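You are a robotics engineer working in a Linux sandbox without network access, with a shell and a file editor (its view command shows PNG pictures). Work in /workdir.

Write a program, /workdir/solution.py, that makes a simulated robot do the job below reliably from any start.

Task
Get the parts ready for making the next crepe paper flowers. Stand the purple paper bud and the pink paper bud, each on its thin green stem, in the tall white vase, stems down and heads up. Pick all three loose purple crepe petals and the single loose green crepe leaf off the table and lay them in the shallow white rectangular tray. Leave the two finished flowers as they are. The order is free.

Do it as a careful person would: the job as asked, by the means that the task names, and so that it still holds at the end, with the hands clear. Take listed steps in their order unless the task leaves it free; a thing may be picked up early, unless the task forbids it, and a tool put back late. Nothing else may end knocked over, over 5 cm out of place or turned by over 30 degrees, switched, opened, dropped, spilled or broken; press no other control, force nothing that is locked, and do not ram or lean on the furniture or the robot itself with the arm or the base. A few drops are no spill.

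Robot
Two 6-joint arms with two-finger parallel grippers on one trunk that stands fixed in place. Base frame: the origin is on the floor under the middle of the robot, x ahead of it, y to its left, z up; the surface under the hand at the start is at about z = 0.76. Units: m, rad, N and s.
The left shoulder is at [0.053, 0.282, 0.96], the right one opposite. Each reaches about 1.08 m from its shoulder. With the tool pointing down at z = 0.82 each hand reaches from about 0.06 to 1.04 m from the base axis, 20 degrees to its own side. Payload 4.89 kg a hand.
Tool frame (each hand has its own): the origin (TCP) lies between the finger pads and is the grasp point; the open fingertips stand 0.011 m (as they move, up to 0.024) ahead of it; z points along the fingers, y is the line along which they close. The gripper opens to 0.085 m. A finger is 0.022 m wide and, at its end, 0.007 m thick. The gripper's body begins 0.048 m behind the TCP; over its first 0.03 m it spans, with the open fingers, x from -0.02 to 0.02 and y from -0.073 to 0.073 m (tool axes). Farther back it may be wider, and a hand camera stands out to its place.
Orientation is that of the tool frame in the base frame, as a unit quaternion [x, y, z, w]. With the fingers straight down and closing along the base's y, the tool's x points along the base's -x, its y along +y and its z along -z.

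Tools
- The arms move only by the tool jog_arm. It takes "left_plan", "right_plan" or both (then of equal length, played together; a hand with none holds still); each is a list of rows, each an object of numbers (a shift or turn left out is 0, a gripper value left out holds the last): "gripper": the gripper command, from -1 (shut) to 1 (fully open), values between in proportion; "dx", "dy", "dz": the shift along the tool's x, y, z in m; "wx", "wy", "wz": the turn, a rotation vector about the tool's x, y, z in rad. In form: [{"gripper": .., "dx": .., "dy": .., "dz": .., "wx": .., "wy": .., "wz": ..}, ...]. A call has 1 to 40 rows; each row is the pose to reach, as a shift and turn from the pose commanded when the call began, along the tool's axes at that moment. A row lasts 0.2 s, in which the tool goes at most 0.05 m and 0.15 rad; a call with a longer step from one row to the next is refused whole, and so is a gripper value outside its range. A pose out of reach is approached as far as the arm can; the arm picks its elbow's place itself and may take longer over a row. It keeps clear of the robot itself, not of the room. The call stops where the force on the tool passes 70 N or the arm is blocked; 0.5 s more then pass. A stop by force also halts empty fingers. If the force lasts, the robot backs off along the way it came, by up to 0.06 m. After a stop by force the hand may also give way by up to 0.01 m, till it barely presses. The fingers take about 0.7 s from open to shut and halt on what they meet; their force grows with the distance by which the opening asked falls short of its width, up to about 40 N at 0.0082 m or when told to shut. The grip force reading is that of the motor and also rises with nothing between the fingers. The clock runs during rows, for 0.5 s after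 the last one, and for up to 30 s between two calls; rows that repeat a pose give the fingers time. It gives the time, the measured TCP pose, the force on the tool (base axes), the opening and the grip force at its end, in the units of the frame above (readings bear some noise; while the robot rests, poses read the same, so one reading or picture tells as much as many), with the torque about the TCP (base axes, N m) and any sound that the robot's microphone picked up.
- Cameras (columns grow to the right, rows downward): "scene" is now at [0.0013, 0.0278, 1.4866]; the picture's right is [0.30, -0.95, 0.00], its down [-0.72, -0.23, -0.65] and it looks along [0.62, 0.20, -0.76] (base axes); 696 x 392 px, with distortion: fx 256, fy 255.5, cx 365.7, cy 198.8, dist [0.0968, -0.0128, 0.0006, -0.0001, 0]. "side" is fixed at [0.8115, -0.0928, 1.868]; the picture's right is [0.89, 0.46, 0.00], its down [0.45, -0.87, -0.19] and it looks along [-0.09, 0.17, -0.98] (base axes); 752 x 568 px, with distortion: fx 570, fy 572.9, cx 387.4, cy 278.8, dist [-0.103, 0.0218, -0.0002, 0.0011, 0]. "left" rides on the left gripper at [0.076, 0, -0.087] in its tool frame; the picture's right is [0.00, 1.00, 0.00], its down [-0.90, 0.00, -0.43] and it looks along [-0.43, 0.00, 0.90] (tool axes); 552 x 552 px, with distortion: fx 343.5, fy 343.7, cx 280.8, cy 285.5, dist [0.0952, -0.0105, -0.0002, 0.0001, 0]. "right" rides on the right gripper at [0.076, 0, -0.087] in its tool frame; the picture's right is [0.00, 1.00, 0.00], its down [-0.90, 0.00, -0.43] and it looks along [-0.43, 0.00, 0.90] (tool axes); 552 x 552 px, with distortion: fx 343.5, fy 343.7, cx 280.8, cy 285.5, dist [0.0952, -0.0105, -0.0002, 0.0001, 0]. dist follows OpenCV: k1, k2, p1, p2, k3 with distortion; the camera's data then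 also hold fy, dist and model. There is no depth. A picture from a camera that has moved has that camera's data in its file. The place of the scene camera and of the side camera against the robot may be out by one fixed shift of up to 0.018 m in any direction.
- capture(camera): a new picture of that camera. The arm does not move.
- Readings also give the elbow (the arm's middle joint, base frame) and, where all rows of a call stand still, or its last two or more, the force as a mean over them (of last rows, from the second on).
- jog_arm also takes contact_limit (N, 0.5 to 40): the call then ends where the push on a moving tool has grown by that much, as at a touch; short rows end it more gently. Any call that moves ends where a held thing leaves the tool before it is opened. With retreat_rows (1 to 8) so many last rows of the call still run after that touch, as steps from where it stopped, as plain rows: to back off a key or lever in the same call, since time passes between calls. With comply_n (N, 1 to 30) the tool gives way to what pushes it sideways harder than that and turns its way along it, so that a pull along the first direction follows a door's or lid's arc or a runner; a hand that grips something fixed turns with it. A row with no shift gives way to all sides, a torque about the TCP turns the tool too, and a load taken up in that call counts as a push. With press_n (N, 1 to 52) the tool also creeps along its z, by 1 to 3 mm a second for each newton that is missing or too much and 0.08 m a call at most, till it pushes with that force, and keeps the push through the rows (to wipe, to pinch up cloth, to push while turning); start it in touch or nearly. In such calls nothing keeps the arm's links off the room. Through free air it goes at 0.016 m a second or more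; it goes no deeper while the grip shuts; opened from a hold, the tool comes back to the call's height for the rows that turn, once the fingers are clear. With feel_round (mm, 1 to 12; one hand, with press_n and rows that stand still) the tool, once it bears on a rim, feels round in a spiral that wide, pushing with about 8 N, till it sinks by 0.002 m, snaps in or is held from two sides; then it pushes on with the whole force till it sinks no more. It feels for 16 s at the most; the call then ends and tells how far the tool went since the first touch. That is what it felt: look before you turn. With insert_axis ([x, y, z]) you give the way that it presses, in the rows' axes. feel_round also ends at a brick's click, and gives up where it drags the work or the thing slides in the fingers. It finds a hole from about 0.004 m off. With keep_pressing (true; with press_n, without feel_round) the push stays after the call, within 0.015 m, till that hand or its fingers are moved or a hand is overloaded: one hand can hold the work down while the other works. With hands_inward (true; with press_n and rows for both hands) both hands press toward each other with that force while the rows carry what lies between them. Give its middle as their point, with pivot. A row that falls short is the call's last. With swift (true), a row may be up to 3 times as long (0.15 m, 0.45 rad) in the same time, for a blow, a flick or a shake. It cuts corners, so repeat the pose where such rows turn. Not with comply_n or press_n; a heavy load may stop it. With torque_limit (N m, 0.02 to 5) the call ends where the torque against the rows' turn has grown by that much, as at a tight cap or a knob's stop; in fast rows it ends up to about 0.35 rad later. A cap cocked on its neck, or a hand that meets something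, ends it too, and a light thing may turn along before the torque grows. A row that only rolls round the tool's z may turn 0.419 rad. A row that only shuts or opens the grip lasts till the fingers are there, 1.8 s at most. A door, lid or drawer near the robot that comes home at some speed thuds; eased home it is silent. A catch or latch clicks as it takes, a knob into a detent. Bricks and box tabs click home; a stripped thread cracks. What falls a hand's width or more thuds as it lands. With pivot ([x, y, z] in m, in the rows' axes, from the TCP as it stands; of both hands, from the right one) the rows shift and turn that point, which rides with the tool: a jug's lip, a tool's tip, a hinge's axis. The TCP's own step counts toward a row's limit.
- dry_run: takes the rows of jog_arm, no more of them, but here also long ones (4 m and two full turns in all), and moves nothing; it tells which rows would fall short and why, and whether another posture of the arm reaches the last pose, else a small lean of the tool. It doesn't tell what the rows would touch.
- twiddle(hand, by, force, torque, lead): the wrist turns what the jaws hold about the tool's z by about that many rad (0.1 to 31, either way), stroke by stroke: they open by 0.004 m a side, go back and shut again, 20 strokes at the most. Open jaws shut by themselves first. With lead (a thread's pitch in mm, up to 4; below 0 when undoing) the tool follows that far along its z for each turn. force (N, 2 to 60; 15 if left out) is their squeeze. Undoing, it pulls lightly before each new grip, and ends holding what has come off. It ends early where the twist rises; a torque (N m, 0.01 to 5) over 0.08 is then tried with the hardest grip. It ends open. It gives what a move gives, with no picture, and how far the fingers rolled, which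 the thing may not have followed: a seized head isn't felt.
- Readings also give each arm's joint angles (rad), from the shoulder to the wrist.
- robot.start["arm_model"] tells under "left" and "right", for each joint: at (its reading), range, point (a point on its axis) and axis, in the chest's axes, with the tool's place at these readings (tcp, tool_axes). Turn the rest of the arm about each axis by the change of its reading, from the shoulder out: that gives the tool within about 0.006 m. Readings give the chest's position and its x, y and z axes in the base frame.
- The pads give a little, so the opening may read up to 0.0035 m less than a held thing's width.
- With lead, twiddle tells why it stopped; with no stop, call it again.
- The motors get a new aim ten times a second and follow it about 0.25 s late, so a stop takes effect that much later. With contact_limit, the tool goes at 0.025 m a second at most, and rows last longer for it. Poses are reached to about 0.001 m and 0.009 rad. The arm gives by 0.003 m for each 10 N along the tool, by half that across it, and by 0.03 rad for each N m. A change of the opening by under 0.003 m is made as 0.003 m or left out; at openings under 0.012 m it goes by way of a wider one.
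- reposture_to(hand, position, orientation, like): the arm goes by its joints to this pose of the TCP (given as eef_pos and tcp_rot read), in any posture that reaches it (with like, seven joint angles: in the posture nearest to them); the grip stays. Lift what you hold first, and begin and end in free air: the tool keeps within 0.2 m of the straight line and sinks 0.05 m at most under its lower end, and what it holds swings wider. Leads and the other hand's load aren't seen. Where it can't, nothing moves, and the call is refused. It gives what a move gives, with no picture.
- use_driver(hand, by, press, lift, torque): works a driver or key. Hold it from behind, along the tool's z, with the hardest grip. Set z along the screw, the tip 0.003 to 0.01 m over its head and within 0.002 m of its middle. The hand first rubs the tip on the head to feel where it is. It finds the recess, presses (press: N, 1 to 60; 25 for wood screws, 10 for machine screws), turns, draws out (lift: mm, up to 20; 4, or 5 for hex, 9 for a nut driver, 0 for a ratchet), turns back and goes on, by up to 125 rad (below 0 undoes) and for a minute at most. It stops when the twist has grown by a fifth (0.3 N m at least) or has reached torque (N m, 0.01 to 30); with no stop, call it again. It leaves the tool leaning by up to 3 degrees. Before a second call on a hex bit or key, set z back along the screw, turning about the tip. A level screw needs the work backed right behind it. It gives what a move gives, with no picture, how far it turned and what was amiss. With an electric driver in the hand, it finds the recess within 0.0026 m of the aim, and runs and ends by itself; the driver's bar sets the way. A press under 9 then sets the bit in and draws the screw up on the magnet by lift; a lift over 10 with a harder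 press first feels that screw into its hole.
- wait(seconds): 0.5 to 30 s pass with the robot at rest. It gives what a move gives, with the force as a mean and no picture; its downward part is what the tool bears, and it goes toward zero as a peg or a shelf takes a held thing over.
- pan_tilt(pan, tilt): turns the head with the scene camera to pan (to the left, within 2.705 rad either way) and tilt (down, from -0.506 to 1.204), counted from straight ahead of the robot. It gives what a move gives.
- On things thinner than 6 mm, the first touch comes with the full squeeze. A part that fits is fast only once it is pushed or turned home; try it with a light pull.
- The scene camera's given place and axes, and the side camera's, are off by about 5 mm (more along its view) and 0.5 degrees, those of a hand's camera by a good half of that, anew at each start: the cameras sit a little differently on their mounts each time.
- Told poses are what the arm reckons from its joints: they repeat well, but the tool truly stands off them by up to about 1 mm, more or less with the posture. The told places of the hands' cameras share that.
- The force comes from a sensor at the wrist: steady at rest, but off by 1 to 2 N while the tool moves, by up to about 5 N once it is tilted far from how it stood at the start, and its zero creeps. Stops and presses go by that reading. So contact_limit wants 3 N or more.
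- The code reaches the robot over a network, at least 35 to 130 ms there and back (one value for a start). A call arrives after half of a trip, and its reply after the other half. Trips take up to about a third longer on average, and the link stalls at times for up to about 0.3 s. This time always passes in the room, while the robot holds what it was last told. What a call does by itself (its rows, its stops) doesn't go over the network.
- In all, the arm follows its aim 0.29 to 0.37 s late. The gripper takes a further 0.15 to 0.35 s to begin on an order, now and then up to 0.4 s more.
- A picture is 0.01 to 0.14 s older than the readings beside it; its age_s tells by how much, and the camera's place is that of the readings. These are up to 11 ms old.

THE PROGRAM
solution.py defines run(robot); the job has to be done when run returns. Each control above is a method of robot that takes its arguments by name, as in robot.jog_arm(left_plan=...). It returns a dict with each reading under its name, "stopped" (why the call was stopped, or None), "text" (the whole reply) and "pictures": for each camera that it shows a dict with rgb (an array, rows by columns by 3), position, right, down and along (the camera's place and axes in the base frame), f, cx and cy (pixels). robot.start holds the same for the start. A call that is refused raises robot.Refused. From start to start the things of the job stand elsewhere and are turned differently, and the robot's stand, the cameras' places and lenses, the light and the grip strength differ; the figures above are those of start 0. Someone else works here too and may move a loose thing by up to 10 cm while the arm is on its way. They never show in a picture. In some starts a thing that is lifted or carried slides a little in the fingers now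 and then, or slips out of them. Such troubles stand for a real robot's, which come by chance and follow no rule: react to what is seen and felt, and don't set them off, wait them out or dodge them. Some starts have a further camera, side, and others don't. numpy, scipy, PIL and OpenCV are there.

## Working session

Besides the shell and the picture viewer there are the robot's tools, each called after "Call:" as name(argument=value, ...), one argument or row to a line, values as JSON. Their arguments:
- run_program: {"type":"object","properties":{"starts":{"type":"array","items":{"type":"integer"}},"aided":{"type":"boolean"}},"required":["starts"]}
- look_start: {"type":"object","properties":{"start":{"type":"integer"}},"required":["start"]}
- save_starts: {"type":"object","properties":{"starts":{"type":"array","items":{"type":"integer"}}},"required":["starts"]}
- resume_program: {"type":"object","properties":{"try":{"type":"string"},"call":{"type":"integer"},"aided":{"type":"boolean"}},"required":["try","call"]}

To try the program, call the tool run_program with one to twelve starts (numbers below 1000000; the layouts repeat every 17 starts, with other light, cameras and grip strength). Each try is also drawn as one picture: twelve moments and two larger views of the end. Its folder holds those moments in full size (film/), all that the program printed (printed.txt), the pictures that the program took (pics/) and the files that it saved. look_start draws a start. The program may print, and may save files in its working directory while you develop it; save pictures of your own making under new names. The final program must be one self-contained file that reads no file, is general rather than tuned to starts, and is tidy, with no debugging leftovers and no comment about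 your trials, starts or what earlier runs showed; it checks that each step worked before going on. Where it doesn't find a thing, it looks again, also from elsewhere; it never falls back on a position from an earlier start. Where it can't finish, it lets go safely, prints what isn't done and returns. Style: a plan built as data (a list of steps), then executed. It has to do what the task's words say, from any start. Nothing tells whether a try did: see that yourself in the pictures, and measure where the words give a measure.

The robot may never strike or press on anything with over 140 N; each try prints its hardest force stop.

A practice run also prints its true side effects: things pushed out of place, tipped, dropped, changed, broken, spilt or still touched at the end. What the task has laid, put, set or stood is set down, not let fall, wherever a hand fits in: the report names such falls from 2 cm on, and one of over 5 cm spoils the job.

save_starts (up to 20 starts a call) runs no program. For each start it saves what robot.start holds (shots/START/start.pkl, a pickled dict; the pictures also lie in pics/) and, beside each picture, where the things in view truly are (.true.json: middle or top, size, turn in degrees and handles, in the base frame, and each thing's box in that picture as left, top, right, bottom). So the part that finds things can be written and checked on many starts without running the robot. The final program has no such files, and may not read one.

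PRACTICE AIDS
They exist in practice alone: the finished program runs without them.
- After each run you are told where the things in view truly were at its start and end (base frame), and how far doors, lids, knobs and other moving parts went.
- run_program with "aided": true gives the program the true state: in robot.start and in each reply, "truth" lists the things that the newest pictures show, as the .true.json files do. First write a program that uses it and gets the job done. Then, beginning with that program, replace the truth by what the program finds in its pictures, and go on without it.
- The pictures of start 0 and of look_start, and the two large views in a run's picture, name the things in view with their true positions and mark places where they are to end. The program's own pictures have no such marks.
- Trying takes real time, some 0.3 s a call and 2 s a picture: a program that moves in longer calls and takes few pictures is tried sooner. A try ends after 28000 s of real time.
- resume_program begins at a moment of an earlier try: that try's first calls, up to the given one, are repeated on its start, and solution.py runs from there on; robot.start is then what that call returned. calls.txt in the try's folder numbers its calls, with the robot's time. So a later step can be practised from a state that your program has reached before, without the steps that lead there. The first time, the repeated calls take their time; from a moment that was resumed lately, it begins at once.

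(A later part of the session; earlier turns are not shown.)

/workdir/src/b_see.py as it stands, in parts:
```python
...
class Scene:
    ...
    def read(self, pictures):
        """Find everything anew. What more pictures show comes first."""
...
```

```bash
cd /workdir && cat build.sh && grep -n "at_tips\|hangs straight" -n src/*.py && diff <(cat dev/final_v1.py) <(cat src/a_head.py src/b_see.py src/c_move.py src/d_job.py) | head -150
```

```text
#!/bin/bash
cd /workdir
cat src/a_head.py src/b_see.py src/c_move.py src/d_job.py > dev/sol.py
if [ "$1" = final ]; then cp dev/sol.py solution.py; else cat dev/sol.py dev/log.py $1 > solution.py; fi
src/b_see.py:207:    A piece that hangs straight down shows only at the fingertips, and keeps that angle.
src/b_see.py:213:        at_tips = grid(FINGER_HALF + steps(0.004, 0.001), steps(0.003, 0.001), [FINGER_REACH])
src/b_see.py:214:        return before if picture.sample(colour, placed(tool, at_tips)).mean() > 0.05 else None
438a439
>     A piece that hangs straight down shows only at the fingertips, and keeps that angle.
439a441
>     colour = picture.masks[PAPERS[kind].colour]
441,442c443
<     spokes = placed(tool, PINCH_IN_TOOL + heading(angles)[:, None] * radii[:, None])
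<     inside = picture.depth_in(picture.masks[PAPERS[kind].colour], spokes)
---
>     inside = picture.depth_in(colour, placed(tool, PINCH_IN_TOOL + heading(angles)[:, None] * radii[:, None]))
444c445,446
<         return None
---
>         at_tips = grid(FINGER_HALF + steps(0.004, 0.001), steps(0.003, 0.001), [FINGER_REACH])
>         return before if picture.sample(colour, placed(tool, at_tips)).mean() > 0.05 else None
1015,1018c1017,1019
< def plan_laying(rig, hand, tray, count):
<     """The pose in which the held piece rests in the tray, beside so many others of its kind."""
<     kind, swing = rig.loads[hand]
<     paper = PAPERS[kind]
---
> def plan_laying(rig, hand, tray, count, swing):
>     """The pose in which a piece, held at this angle, rests in the tray beside so many others of its kind."""
>     paper = PAPERS[rig.loads[hand].kind]
1281a1283
>         """Shut the fingers on a piece and ease it off the table. If it catches, it gets one more gentle pull."""
1284c1286,1288
<         rig.move(hand, backed_off(rig.pose(hand), 0.018), pace=0.0045, contact_limit=SNAG)
---
>         eased_off = backed_off(rig.pose(hand), 0.018)
>         if rig.follow(hand, between(rig.pose(hand), eased_off, 0.0045), contact_limit=SNAG):
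>             rig.move(hand, eased_off, pace=0.003, contact_limit=SNAG)
1299,1300c1303
<         swung = self.piece_swung(hand, self.rig.see(hand))
<         if swung is None:
---
>         if self.piece_swung(hand, self.rig.see(hand)) is None:
1302d1304
<         return swung
1314,1317c1316,1324
<         """Carry the held piece in low over the rim and set it down. If the tray has moved, look past the piece."""
<         rig, scene, tray_confirmed = self.rig, self.scene, False
<         for _ in range(2 * LOOKS):
<             tool = plan_laying(rig, hand, scene.tray, self.laid[kind])
---
>         """Carry the held piece in low over the rim and set it down. If the tray has moved, look past the piece.
> 
>         The piece may swing each time the hand turns, so all but the first corrections for that are made only in part.
>         """
>         rig, scene = self.rig, self.scene
>         allowed_for, tray_confirmed = 0.0, False
>         for look in range(2 * LOOKS):
>             allowed_for += (1.0 if look < 2 else 0.55) * (rig.loads[hand].grip - allowed_for)
>             tool = plan_laying(rig, hand, scene.tray, self.laid[kind], allowed_for)
1319c1326,1327
<             if self.check_piece(hand) > 0.15:
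---
>             self.check_piece(hand)
>             if abs(rig.loads[hand].grip - allowed_for) > 0.15:
```

```bash
cd /workdir && sed -n 198,225p src/b_see.py && echo ------ && sed -n 432,452p dev/final_v1.py
```

```text
def middle_of(thing):
    return thing.middle if isinstance(thing, Piece) else on_bud(thing, BUD_LENGTH / 2)


def find_held_piece(picture, kind, tool, before):
    """The angle by which the piece between the fingers points off the tool's x; None if none is there.

    Other pieces may show behind it, so the midline that is nearest to the angle it had before is taken.
    A piece that hangs straight down shows only at the fingertips, and keeps that angle.
    """
    colour = picture.masks[PAPERS[kind].colour]
    angles, radii = steps(1.3, 0.02), np.arange(0.006, 0.72 * PAPERS[kind].length, 0.002)
    inside = picture.depth_in(colour, placed(tool, PINCH_IN_TOOL + heading(angles)[:, None] * radii[:, None]))
    if inside[:, (radii > 0.012) & (radii < 0.035)].max(axis=0).min() <= 0:
        at_tips = grid(FINGER_HALF + steps(0.004, 0.001), steps(0.003, 0.001), [FINGER_REACH])
        return before if picture.sample(colour, placed(tool, at_tips)).mean() > 0.05 else None
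    midline = np.clip(inside, 0, np.minimum(0.4 * radii, 0.012)) @ radii
    return angles[np.argmax(midline / midline.max() - 0.4 * np.abs(angles - before))]


def find_held_bud(picture, kind, tool, expected):
    """The grip on a bud that fits a picture best, in the tool frame; None if no head of its colour is there."""
    def misfit(mask, points, radii, cap):
        lacking = radii - picture.depth_in(mask, placed(tool, points))
        shown = picture.sample(picture.seen, placed(tool, points)) > 0.5
        return np.where(shown, np.minimum(np.maximum(lacking, -0.4 * lacking), cap), 0.7 * cap).mean(axis=1)

------
    return thing.middle if isinstance(thing, Piece) else on_bud(thing, BUD_LENGTH / 2)


def find_held_piece(picture, kind, tool, before):
    """The angle by which the piece between the fingers points off the tool's x; None if none is there.

    Other pieces may show behind it, so the midline that is nearest to the angle it had before is taken.
    """
    angles, radii = steps(1.3, 0.02), np.arange(0.006, 0.72 * PAPERS[kind].length, 0.002)
    spokes = placed(tool, PINCH_IN_TOOL + heading(angles)[:, None] * radii[:, None])
    inside = picture.depth_in(picture.masks[PAPERS[kind].colour], spokes)
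    if inside[:, (radii > 0.012) & (radii < 0.035)].max(axis=0).min() <= 0:
        return None
    midline = np.clip(inside, 0, np.minimum(0.4 * radii, 0.012)) @ radii
    return angles[np.argmax(midline / midline.max() - 0.4 * np.abs(angles - before))]


def find_held_bud(picture, kind, tool, expected):
    """The grip on a bud that fits a picture best, in the tool frame; None if no head of its colour is there."""
    def misfit(mask, points, radii, cap):
        lacking = radii - picture.depth_in(mask, placed(tool, points))
```

```bash
cd /workdir && python - <<'EOF'
p='src/b_see.py'
s=open(p).read()
old=s[s.index('def find_held_piece'):s.index('def find_held_bud')]
v1=open('dev/final_v1.py').read()
new=v1[v1.index('def find_held_piece'):v1.index('def find_held_bud')]
open(p,'w').write(s.replace(old,new))
EOF
./build.sh final; diff dev/final_v1.py solution.py; wc solution.py; awk 'length>120' solution.py | wc -l; python -m pyflakes solution.py 2>&1 | head
```

```text
1015,1018c1015,1017
< def plan_laying(rig, hand, tray, count):
<     """The pose in which the held piece rests in the tray, beside so many others of its kind."""
<     kind, swing = rig.loads[hand]
<     paper = PAPERS[kind]
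---
> def plan_laying(rig, hand, tray, count, swing):
>     """The pose in which a piece, held at this angle, rests in the tray beside so many others of its kind."""
>     paper = PAPERS[rig.loads[hand].kind]
1281a1281
>         """Shut the fingers on a piece and ease it off the table. If it catches, it gets one more gentle pull."""
1284c1284,1286
<         rig.move(hand, backed_off(rig.pose(hand), 0.018), pace=0.0045, contact_limit=SNAG)
---
>         eased_off = backed_off(rig.pose(hand), 0.018)
>         if rig.follow(hand, between(rig.pose(hand), eased_off, 0.0045), contact_limit=SNAG):
>             rig.move(hand, eased_off, pace=0.003, contact_limit=SNAG)
1299,1300c1301
<         swung = self.piece_swung(hand, self.rig.see(hand))
<         if swung is None:
---
>         if self.piece_swung(hand, self.rig.see(hand)) is None:
1302d1302
<         return swung
1314,1317c1314,1322
<         """Carry the held piece in low over the rim and set it down. If the tray has moved, look past the piece."""
<         rig, scene, tray_confirmed = self.rig, self.scene, False
<         for _ in range(2 * LOOKS):
<             tool = plan_laying(rig, hand, scene.tray, self.laid[kind])
---
>         """Carry the held piece in low over the rim and set it down. If the tray has moved, look past the piece.
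> 
>         The piece may swing each time the hand turns, so all but the first corrections for that are made only in part.
>         """
>         rig, scene = self.rig, self.scene
>         allowed_for, tray_confirmed = 0.0, False
>         for look in range(2 * LOOKS):
>             allowed_for += (1.0 if look < 2 else 0.55) * (rig.loads[hand].grip - allowed_for)
>             tool = plan_laying(rig, hand, scene.tray, self.laid[kind], allowed_for)
1319c1324,1325
<             if self.check_piece(hand) > 0.15:
---
>             self.check_piece(hand)
>             if abs(rig.loads[hand].grip - allowed_for) > 0.15:
 1601  9259 78878 solution.py
0
python3.13: No module named pyflakes
```

```bash
cd /workdir && sed -n 1,420p solution.py
```

```text
"""Lay the loose crepe petals and the leaf in the tray, and stand both paper buds in the vase.

Paper pieces are pinched at the very end, so that they are not crushed. A piece that lies too
near to something else is first slid clear under the fingertips. A bud is picked up by its stem,
passed to the other hand, which holds it just below the head, and lowered into the vase.
Everything is found with the two hand cameras, and looked at again just before it is used.

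Units are m and rad, in the robot's base frame. A pose is a 4 x 4 matrix.
"""
from collections import Counter, namedtuple
from itertools import product

import cv2
import numpy as np
from scipy.ndimage import map_coordinates
from scipy.spatial.distance import cdist
from scipy.spatial.transform import Rotation

Step = namedtuple("Step", "action thing")

PREPARATION = [
    Step("true_up_camera", "left"),
    Step("true_up_camera", "right"),
]
PLAN = [
    Step("lay_in_tray", "leaf"),
    Step("lay_in_tray", "petal"),
    Step("lay_in_tray", "petal"),
    Step("lay_in_tray", "petal"),
    Step("stand_in_vase", "purple bud"),
    Step("stand_in_vase", "pink bud"),
]
TRIES_PER_STEP, ROUNDS, LOOKS, PUSHES = 4, 3, 5, 3

# The table and the things on it. Heights count from the table top.
TABLE = 0.76
FLAT_HEIGHT, CLUTTER_HEIGHT = 0.022, 0.075
SHELF_FRONT, SHELF_BOTTOM, TRUNK_RADIUS = 0.92, 1.32, 0.14
VASE_HEIGHTS = np.array([0.0, 0.02, 0.06, 0.10, 0.12, 0.14, 0.16, 0.175, 0.19])
VASE_RADII = np.array([0.035, 0.039, 0.043, 0.047, 0.0465, 0.041, 0.034, 0.030, 0.031])
VASE_MOUTH, VASE_FLOOR, VASE_HEIGHT = 0.026, 0.007, 0.19
TRAY_HALF = np.array([0.085, 0.0625])
TRAY_FLOOR, TRAY_HEIGHT = 0.004, 0.022
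STEM_LENGTH, HEAD_MIDDLE, BUD_LENGTH = 0.19, 0.2155, 0.247
STEM_RADIUS, HEAD_RADIUS = 0.0022, 0.0125
HEAD_STATIONS = np.array([0.198, 0.209, 0.222, 0.234, 0.242])
HEAD_RADII = np.array([0.007, 0.0135, 0.0115, 0.008, 0.004])
MOVED_AT_MOST = 0.12

# A paper piece: its colour and size; the ends to pinch, the better one first, each with how much of it
# goes between the fingers; how far from them lies the point that is put on its place in the tray;
# and these places: the shifts along the tray, and the turns against the tray that fit there.
Paper = namedtuple("Paper", "colour length width area bites middle shifts turns")
TIP, FOOT = 1, -1
PAPERS = {
    "petal": Paper("purple", 0.088, 0.047, 0.0027, {FOOT: 0.005, TIP: 0.0095},
                   0.042, (-0.036, 0.036, 0.0), (1.57, 1.3, 1.84, 1.0, 2.14)),
    "leaf": Paper("green", 0.160, 0.038, 0.0040, {TIP: 0.024, FOOT: 0.018},
                  0.064, (0.0,), (0.58, -0.58)),
}
BUDS = {"purple bud": "purple", "pink bud": "pink"}

# The hands.
HANDS = ("left", "right")
OTHER = {"left": "right", "right": "left"}
SIDE = {"left": 1, "right": -1}
WIDE, AROUND_TIP, OFF_TIP, AROUND_STEM, OFF_STEM, FINGERS_TOGETHER = 0.085, 0.036, 0.02, 0.014, 0.013, 0.014
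FINGER_REACH, FINGER_HALF, FINGER_THICKNESS = 0.024, 0.011, 0.007
PINCH_IN_TOOL = np.array([FINGER_HALF, 0.0, 0.014])
CAMERA_IN_TOOL = np.array([0.076, 0.0, -0.087])
APPROACH, HOVER = 0.105, 0.038
SPARE_REACH = 0.08
LIGHT_TOUCH, PRESS, SNAG = 3, 4, 10

# The spots on the table that the hands look at to find things, the last ones only if need be.
SURVEY = [("left", 0.50, 0.2), ("right", 0.50, -0.3), ("left", 0.85, 0.15), ("right", 0.85, -0.3)]
SEARCH = [("left", 0.72, -0.05), ("left", 0.95, -0.05), ("left", 0.70, 0.42),
          ("right", 0.42, -0.05), ("right", 0.92, -0.1), ("right", 0.65, -0.55)]

UP = np.array([0.0, 0.0, 1.0])


class Failed(Exception):
    """A step did not work; the message tells what was seen or felt."""


class Missing(Failed):
    """A thing was not found, though the whole table was searched."""


# ---------------------------------------------------------------- geometry

def norm(v):
    return np.linalg.norm(v, axis=-1)


def unit(v):
    v = np.asarray(v, float)
    return v / np.maximum(norm(v), 1e-9)[..., None]


def dot(a, b):
    return np.sum(a * b, axis=-1)


def level(v):
    """The horizontal part of a vector."""
    return v * np.array([1.0, 1.0, 0.0])


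def span(v):
    """The horizontal length of a vector."""
    return norm(level(v))


def angle_between(a, b):
    return np.arccos(np.clip(dot(a, b), -1, 1))


def heading(angle):
    return np.stack([np.cos(angle), np.sin(angle), np.zeros_like(angle)], axis=-1)


def bearing(v):
    return np.arctan2(v[..., 1], v[..., 0])


def compass(count):
    """So many bearings, evenly all round."""
    return np.arange(count) * 2 * np.pi / count


def at_height(point, z):
    return level(point) + z * UP


def turned(v, axis, angle):
    return Rotation.from_rotvec(unit(axis) * angle).apply(v)


def either_way(*values):
    """The values with both signs, in the order given."""
    return [sign * v for v in values for sign in ((1, -1) if v else (1,))]


def grid(*axes):
    return np.stack(np.meshgrid(*axes, indexing="ij"), axis=-1).reshape(-1, len(axes))


def steps(reach, step):
    count = int(round(reach / step))
    return np.arange(-count, count + 1) * step


def pose(point, x, z):
    """The pose at a point with this z axis and its x axis as near as can be to the given one."""
    point, x, z = np.broadcast_arrays(point, x, unit(z))
    x = unit(x - z * dot(x, z)[..., None])
    matrix = np.zeros(z.shape[:-1] + (4, 4))
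    matrix[..., :3, :] = np.stack([x, np.cross(z, x), z, point], axis=-1)
    matrix[..., 3, 3] = 1.0
    return matrix


def origin(matrix):
    return matrix[..., :3, 3]


def shifted(matrix, shift):
    moved = matrix.copy()
    moved[..., :3, 3] += shift
    return moved


def backed_off(matrix, distance):
    """A tool pose, drawn back along the fingers."""
    return shifted(matrix, -distance * matrix[..., :3, 2])


def placed(matrix, points):
    """Points given in the frame of a pose (or of many), in the base frame."""
    return points @ np.swapaxes(matrix[..., :3, :3], -1, -2) + origin(matrix)[..., None, :]


def between(start, goal, pace, via=(), long_way=False):
    """Poses that lead from one pose to another, in steps that fit the rows of a move."""
    corners = np.array([origin(start), *via, origin(goal)])
    lengths = np.concatenate([[0.0], np.cumsum(norm(np.diff(corners, axis=0)))])
    change = start[:3, :3].T @ goal[:3, :3]
    swing = unit(np.cross(UP, change[:, 2])) * angle_between(UP, change[:, 2])
    roll = bearing(Rotation.from_rotvec(-swing).apply(change[:, 0]))
    roll -= long_way * np.sign(roll) * 2 * np.pi
    count = int(max(lengths[-1] / pace, np.hypot(norm(swing), roll) / 0.13)) + 1
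    parts = np.arange(1, count + 1) / count
    turns = Rotation.from_rotvec(np.outer(parts, swing)) * Rotation.from_rotvec(np.outer(parts * roll, UP))
    axes = start[:3, :3] @ turns.as_matrix()
    points = np.stack([np.interp(parts * lengths[-1], lengths, c) for c in corners.T], axis=-1)
    return pose(points, axes[..., 0], axes[..., 2])


def balls(points, radius):
    """Points with a radius added as their fourth number."""
    return np.concatenate([points, np.broadcast_to(radius, points.shape[:-1])[..., None]], axis=-1)


def balls_in(matrix, spheres):
    """Balls given in the frame of a pose (or of many), in the base frame."""
    return balls(placed(matrix, spheres[:, :3]), spheres[:, 3])


def apart(spheres, others):
    """How far each ball stays from the nearest of the others."""
    gaps = (cdist(spheres[..., :3].reshape(-1, 3), others[:, :3]) - others[:, 3]).min(axis=1)
    return gaps.reshape(spheres.shape[:-1]) - spheres[..., 3]


def past_corner(aside, above):
    """The distance from an upright body, given how far a point is beside it and above it."""
    return np.where(np.minimum(aside, above) > 0, np.hypot(aside, above), np.maximum(aside, above))


def cheapest(costs, room, need):
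    """The index of the cheapest choice that has the room it needs; spare room counts as a gain."""
    costs = np.where(room >= need, costs - 60 * np.minimum(room, need + 0.012), np.inf)
    return int(np.argmin(costs)) if np.isfinite(costs).any() else None


def finger_reach(opening):
    """How far the fingertips stand ahead of the grasp point."""
    return FINGER_REACH - 0.013 * (opening / WIDE) ** 3


# ---------------------------------------------------------------- seeing

Tray = namedtuple("Tray", "middle yaw")
Piece = namedtuple("Piece", "middle axis length width outline")
Bud = namedtuple("Bud", "end axis")


def on_bud(bud, along):
    """The point of a bud that lies so far from the free end of its stem."""
    return bud.end + np.multiply.outer(along, bud.axis)


def bud_in(matrix, bud):
    """A bud given in the frame of a pose, in the base frame."""
    return Bud(placed(matrix, bud.end)[0], matrix[:3, :3] @ bud.axis)


def grip_at(along, pitch, depth):
    """A bud in the tool frame, held at this point of its stem by fingers that slant toward the stem's end."""
    axis = -heading(pitch)[..., [0, 2, 1]]
    return Bud(np.multiply.outer(depth, UP) - np.asarray(along)[..., None] * axis, axis)


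def held_at(grip):
    """How far from the end of its stem a bud passes between the fingers."""
    return -grip.end[0] / grip.axis[0]


def whitest(rgb):
    """The colour, from 0 to 1, of the whitest things in a picture that are not overexposed."""
    pixels = cv2.resize(np.asarray(rgb, np.float32), None, fx=0.25, fy=0.25, interpolation=cv2.INTER_AREA) / 255
    pixels = pixels[pixels.max(axis=2) < 0.97]
    return np.maximum(np.median(pixels[np.argsort(pixels.min(axis=1))[-150:]], axis=0), 0.5)


class Picture:
    """A picture of a hand camera, sorted by colour, with the camera's geometry."""

    def __init__(self, data, opening, in_the_way):
        self.eye = np.array(data["position"], float)
        self.axes = np.array([data["right"], data["down"], data["along"]], float)
        self.focal = np.array([data["f"], data.get("fy", data["f"])], float)
        self.centre = np.array([data["cx"], data["cy"]], float)
        self.dist = np.array(data.get("dist", np.zeros(5)), float)
        rgb = cv2.GaussianBlur(np.asarray(data["rgb"], np.float32) / 255, (0, 0), 0.7)
        hue, saturation, value = cv2.split(cv2.cvtColor(rgb, cv2.COLOR_RGB2HSV))
        chroma = saturation * value
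        self.masks = {
            "purple": (hue > 255) & (hue < 317) & ((saturation < 0.7) | (hue < 297)) & (chroma > 0.2),
            "pink": (hue > 319) & (saturation > 0.33) & (chroma > 0.25),
            "green": (hue > 62) & (hue < 135) & (saturation > 0.3) & (chroma > 0.13),
            "white": (saturation < 0.25) & (value > 0.62),
            "coloured": (saturation > 0.36) & (value > 0.2) & ((hue < 150) | (hue > 250)),
        }
        self.grey = rgb.min(axis=2)
        self.neutral = ((saturation < 0.3) & (value > 0.3)).astype(np.float32)
        self.seen = ~self._own_hand(opening)
        self.clear = self.seen & ~self.behind(in_the_way)

    def _own_hand(self, opening):
        """The pixels that the camera's own gripper covers."""
        half, tip = opening / 2, finger_reach(opening)
        pad = grid([-0.012, 0.012], [half - 0.001, half + 0.009], [tip + 0.002, tip - 0.04])
        link = np.vstack([grid([-0.018, 0.018], [half - 0.001, half + 0.027], [tip - 0.036]),
                          grid([-0.02, 0.02], [min(half, 0.03) - 0.001, 0.075], [-0.052])])
        palm = grid([-0.02, 0.02], [0.0, 0.075], [-0.052])
        tool_to_camera = np.array([[0, 1, 0], [-0.903, 0, -0.43], [-0.43, 0, 0.903]])
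        mask = np.zeros(self.grey.shape, np.uint8)
        for part, side in product((pad, link, palm), (1, -1)):
            local = (part * [1, side, 1] - CAMERA_IN_TOOL) @ tool_to_camera.T
            corners = local[:, :2] / local[:, 2:] * self.focal + self.centre
            cv2.fillConvexPoly(mask, cv2.convexHull(corners.astype(np.int32)), 1)
        return cv2.dilate(mask, np.ones((15, 15), np.uint8)) > 0

    def project(self, points):
        """The pixels of points (far outside the picture if out of view), and their depths."""
        local = (points - self.eye) @ self.axes.T
        depth = local[..., 2]
        xy = local[..., :2] / np.maximum(depth, 1e-3)[..., None]
        r2 = np.minimum(dot(xy, xy), 2.5)[..., None]
        return xy * (1 + self.dist[0] * r2 + self.dist[1] * r2 ** 2) * self.focal + self.centre, depth

    def lift(self, pixels, height):
        """Where the rays of pixels pass this height over the table."""
        bent = (np.asarray(pixels, float) - self.centre) / self.focal
        xy = bent
        for _ in range(6):
            r2 = dot(xy, xy)[..., None]
            xy = bent / (1 + self.dist[0] * r2 + self.dist[1] * r2 ** 2)
        rays = xy @ self.axes[:2] + self.axes[2]
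        return self.eye + rays * (TABLE + height - self.eye[2]) / rays[..., 2:]

    def sample(self, image, points):
        """The values of an image at the places of points; 0 outside the picture."""
        pixels, _ = self.project(points)
        return map_coordinates(np.asarray(image, np.float32), [pixels[..., 1], pixels[..., 0]], order=1)

    def depth_in(self, mask, points):
        """How far inside a mask points seem to lie; below 0 outside of it."""
        mask = mask.astype(np.uint8)
        inside = cv2.distanceTransform(mask, cv2.DIST_L2, 5) - cv2.distanceTransform(1 - mask, cv2.DIST_L2, 5)
        return self.sample(inside, points) * self.project(points)[1] / self.focal[0]

    def outlines(self, mask):
        contours, _ = cv2.findContours(mask.astype(np.uint8), cv2.RETR_EXTERNAL, cv2.CHAIN_APPROX_NONE)
        return [c[:, 0].astype(float) for c in contours if len(c) >= 12]

    def behind(self, spheres):
        """The pixels that balls cover."""
        mask = np.zeros(self.grey.shape, np.uint8)
        for pixel, depth, radius in zip(*self.project(spheres[:, :3]), spheres[:, 3]):
            if depth > 1.2 * radius:
                size = 1.2 * radius / depth * self.focal[0] + 2
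                cv2.circle(mask, (int(pixel[0]), int(pixel[1])), int(size), 1, -1)
        return mask > 0

    def covered_by(self, loops, grow=0):
        """The pixels inside the hull of each set of points."""
        mask = np.zeros(self.grey.shape, np.uint8)
        for loop in loops:
            pixels, depth = self.project(loop)
            if depth.min() > 0.02:
                cv2.fillConvexPoly(mask, cv2.convexHull(np.rint(pixels).astype(np.int32)), 1)
        return cv2.dilate(mask, np.ones((2 * grow + 1,) * 2, np.uint8)) > 0


def shape_of(outline):
    """Area, centroid and long axis of a closed, level outline."""
    m = cv2.moments(((outline - outline[0])[:, :2] * 1000).astype(np.float32))
    area = max(m["m00"], 1e-6)
    centroid = outline[0] + np.array([m["m10"], m["m01"], 0.0]) / area / 1000
    return area * 1e-6, centroid, heading(0.5 * np.arctan2(2 * m["mu11"], m["mu20"] - m["mu02"]))


def find_pieces(picture, kind):
    """The petals or leaves that a picture shows whole, each with its axis from the tip to the blunt end."""
    paper, found = PAPERS[kind], []
    for pixels in picture.outlines(picture.masks[paper.colour] & picture.seen):
        outline = picture.lift(pixels, 0.002)
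        area, centroid, axis = shape_of(outline)
        along, across = (outline - centroid) @ axis, (outline - centroid) @ np.cross(UP, axis)
        length, width = np.ptp(along), np.ptp(across)
        if not (0.85 < length / paper.length < 1.15 and 0.4 < width / paper.width < 1.3
                and 0.4 < area / paper.area < 1.3 and area > 0.5 * length * width):
            continue
        halo = outline + 0.006 * unit(outline - centroid)
        if picture.sample(picture.seen, halo).min() < 0.5 or picture.sample(picture.masks["pink"], halo).mean() > 0.2:
            continue
        middle = at_height(centroid + axis * (along.max() + along.min()) / 2, TABLE)
        front, back = (np.ptp(across[way > way.max() - 0.004]) for way in (along, -along))
        found.append(Piece(middle, axis if front > back else -axis, length, width, outline))
    return found


def end_of(piece, inward):
    """The end of a piece from which it runs this way."""
    along = piece.outline @ inward
    return at_height(piece.outline[along < along.min() + 0.002].mean(axis=0) - 0.001 * inward, TABLE)


def lies_still(picture, kind, piece):
    """Whether a picture shows a piece in the place where it was."""
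    inner = piece.middle + 0.7 * (piece.outline - piece.middle)
    covered = picture.sample(picture.masks[PAPERS[kind].colour] & picture.seen, inner).mean()
    return covered > 0.7 * max(picture.sample(picture.seen, inner).mean(), 0.4)


def find_lying_buds(picture, kind):
    """The buds of this kind on the table: a head of its colour on a green line."""
    green = cv2.GaussianBlur(picture.masks["green"].astype(np.float32), (0, 0), 1.0)
    stem = np.linspace(0.03, HEAD_MIDDLE - 0.005, 40)
    angles, offsets = grid(np.add.outer([0, np.pi], steps(0.5, 0.006)).ravel(), steps(0.004, 0.001)).T
    found = []
    for pixels in picture.outlines(picture.masks[BUDS[kind]] & picture.seen):
        outline = picture.lift(pixels, 0.009)
        area, head, long_axis = shape_of(outline)
        in_view = picture.sample(picture.seen, outline + 0.004 * unit(outline - head)).mean()
        if not (0.0005 < area < 0.0019 and 0.04 < np.ptp(outline @ long_axis) < 0.075 and in_view > 0.7):
            continue
        down = heading(bearing(long_axis) + angles)
        aside = np.cross(UP, down)[:, None]
        lines = head + offsets[:, None, None] * aside + stem[:, None] * down[:, None]
        flanks = np.maximum(picture.sample(green, lines + 0.008 * aside), picture.sample(green, lines - 0.008 * aside))
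        shown = np.maximum(picture.sample(picture.seen, lines).sum(axis=1), 0.5 * len(stem))
        scores = (picture.sample(green, lines) * (1 - flanks)).sum(axis=1) / shown - 0.3 * np.abs(np.sin(angles))
        k = np.argmax(scores)
        if scores[k] > 0.4:
            head, end = picture.project(head + offsets[k] * aside[k] + np.outer([0.0, HEAD_MIDDLE], down[k]))[0]
```

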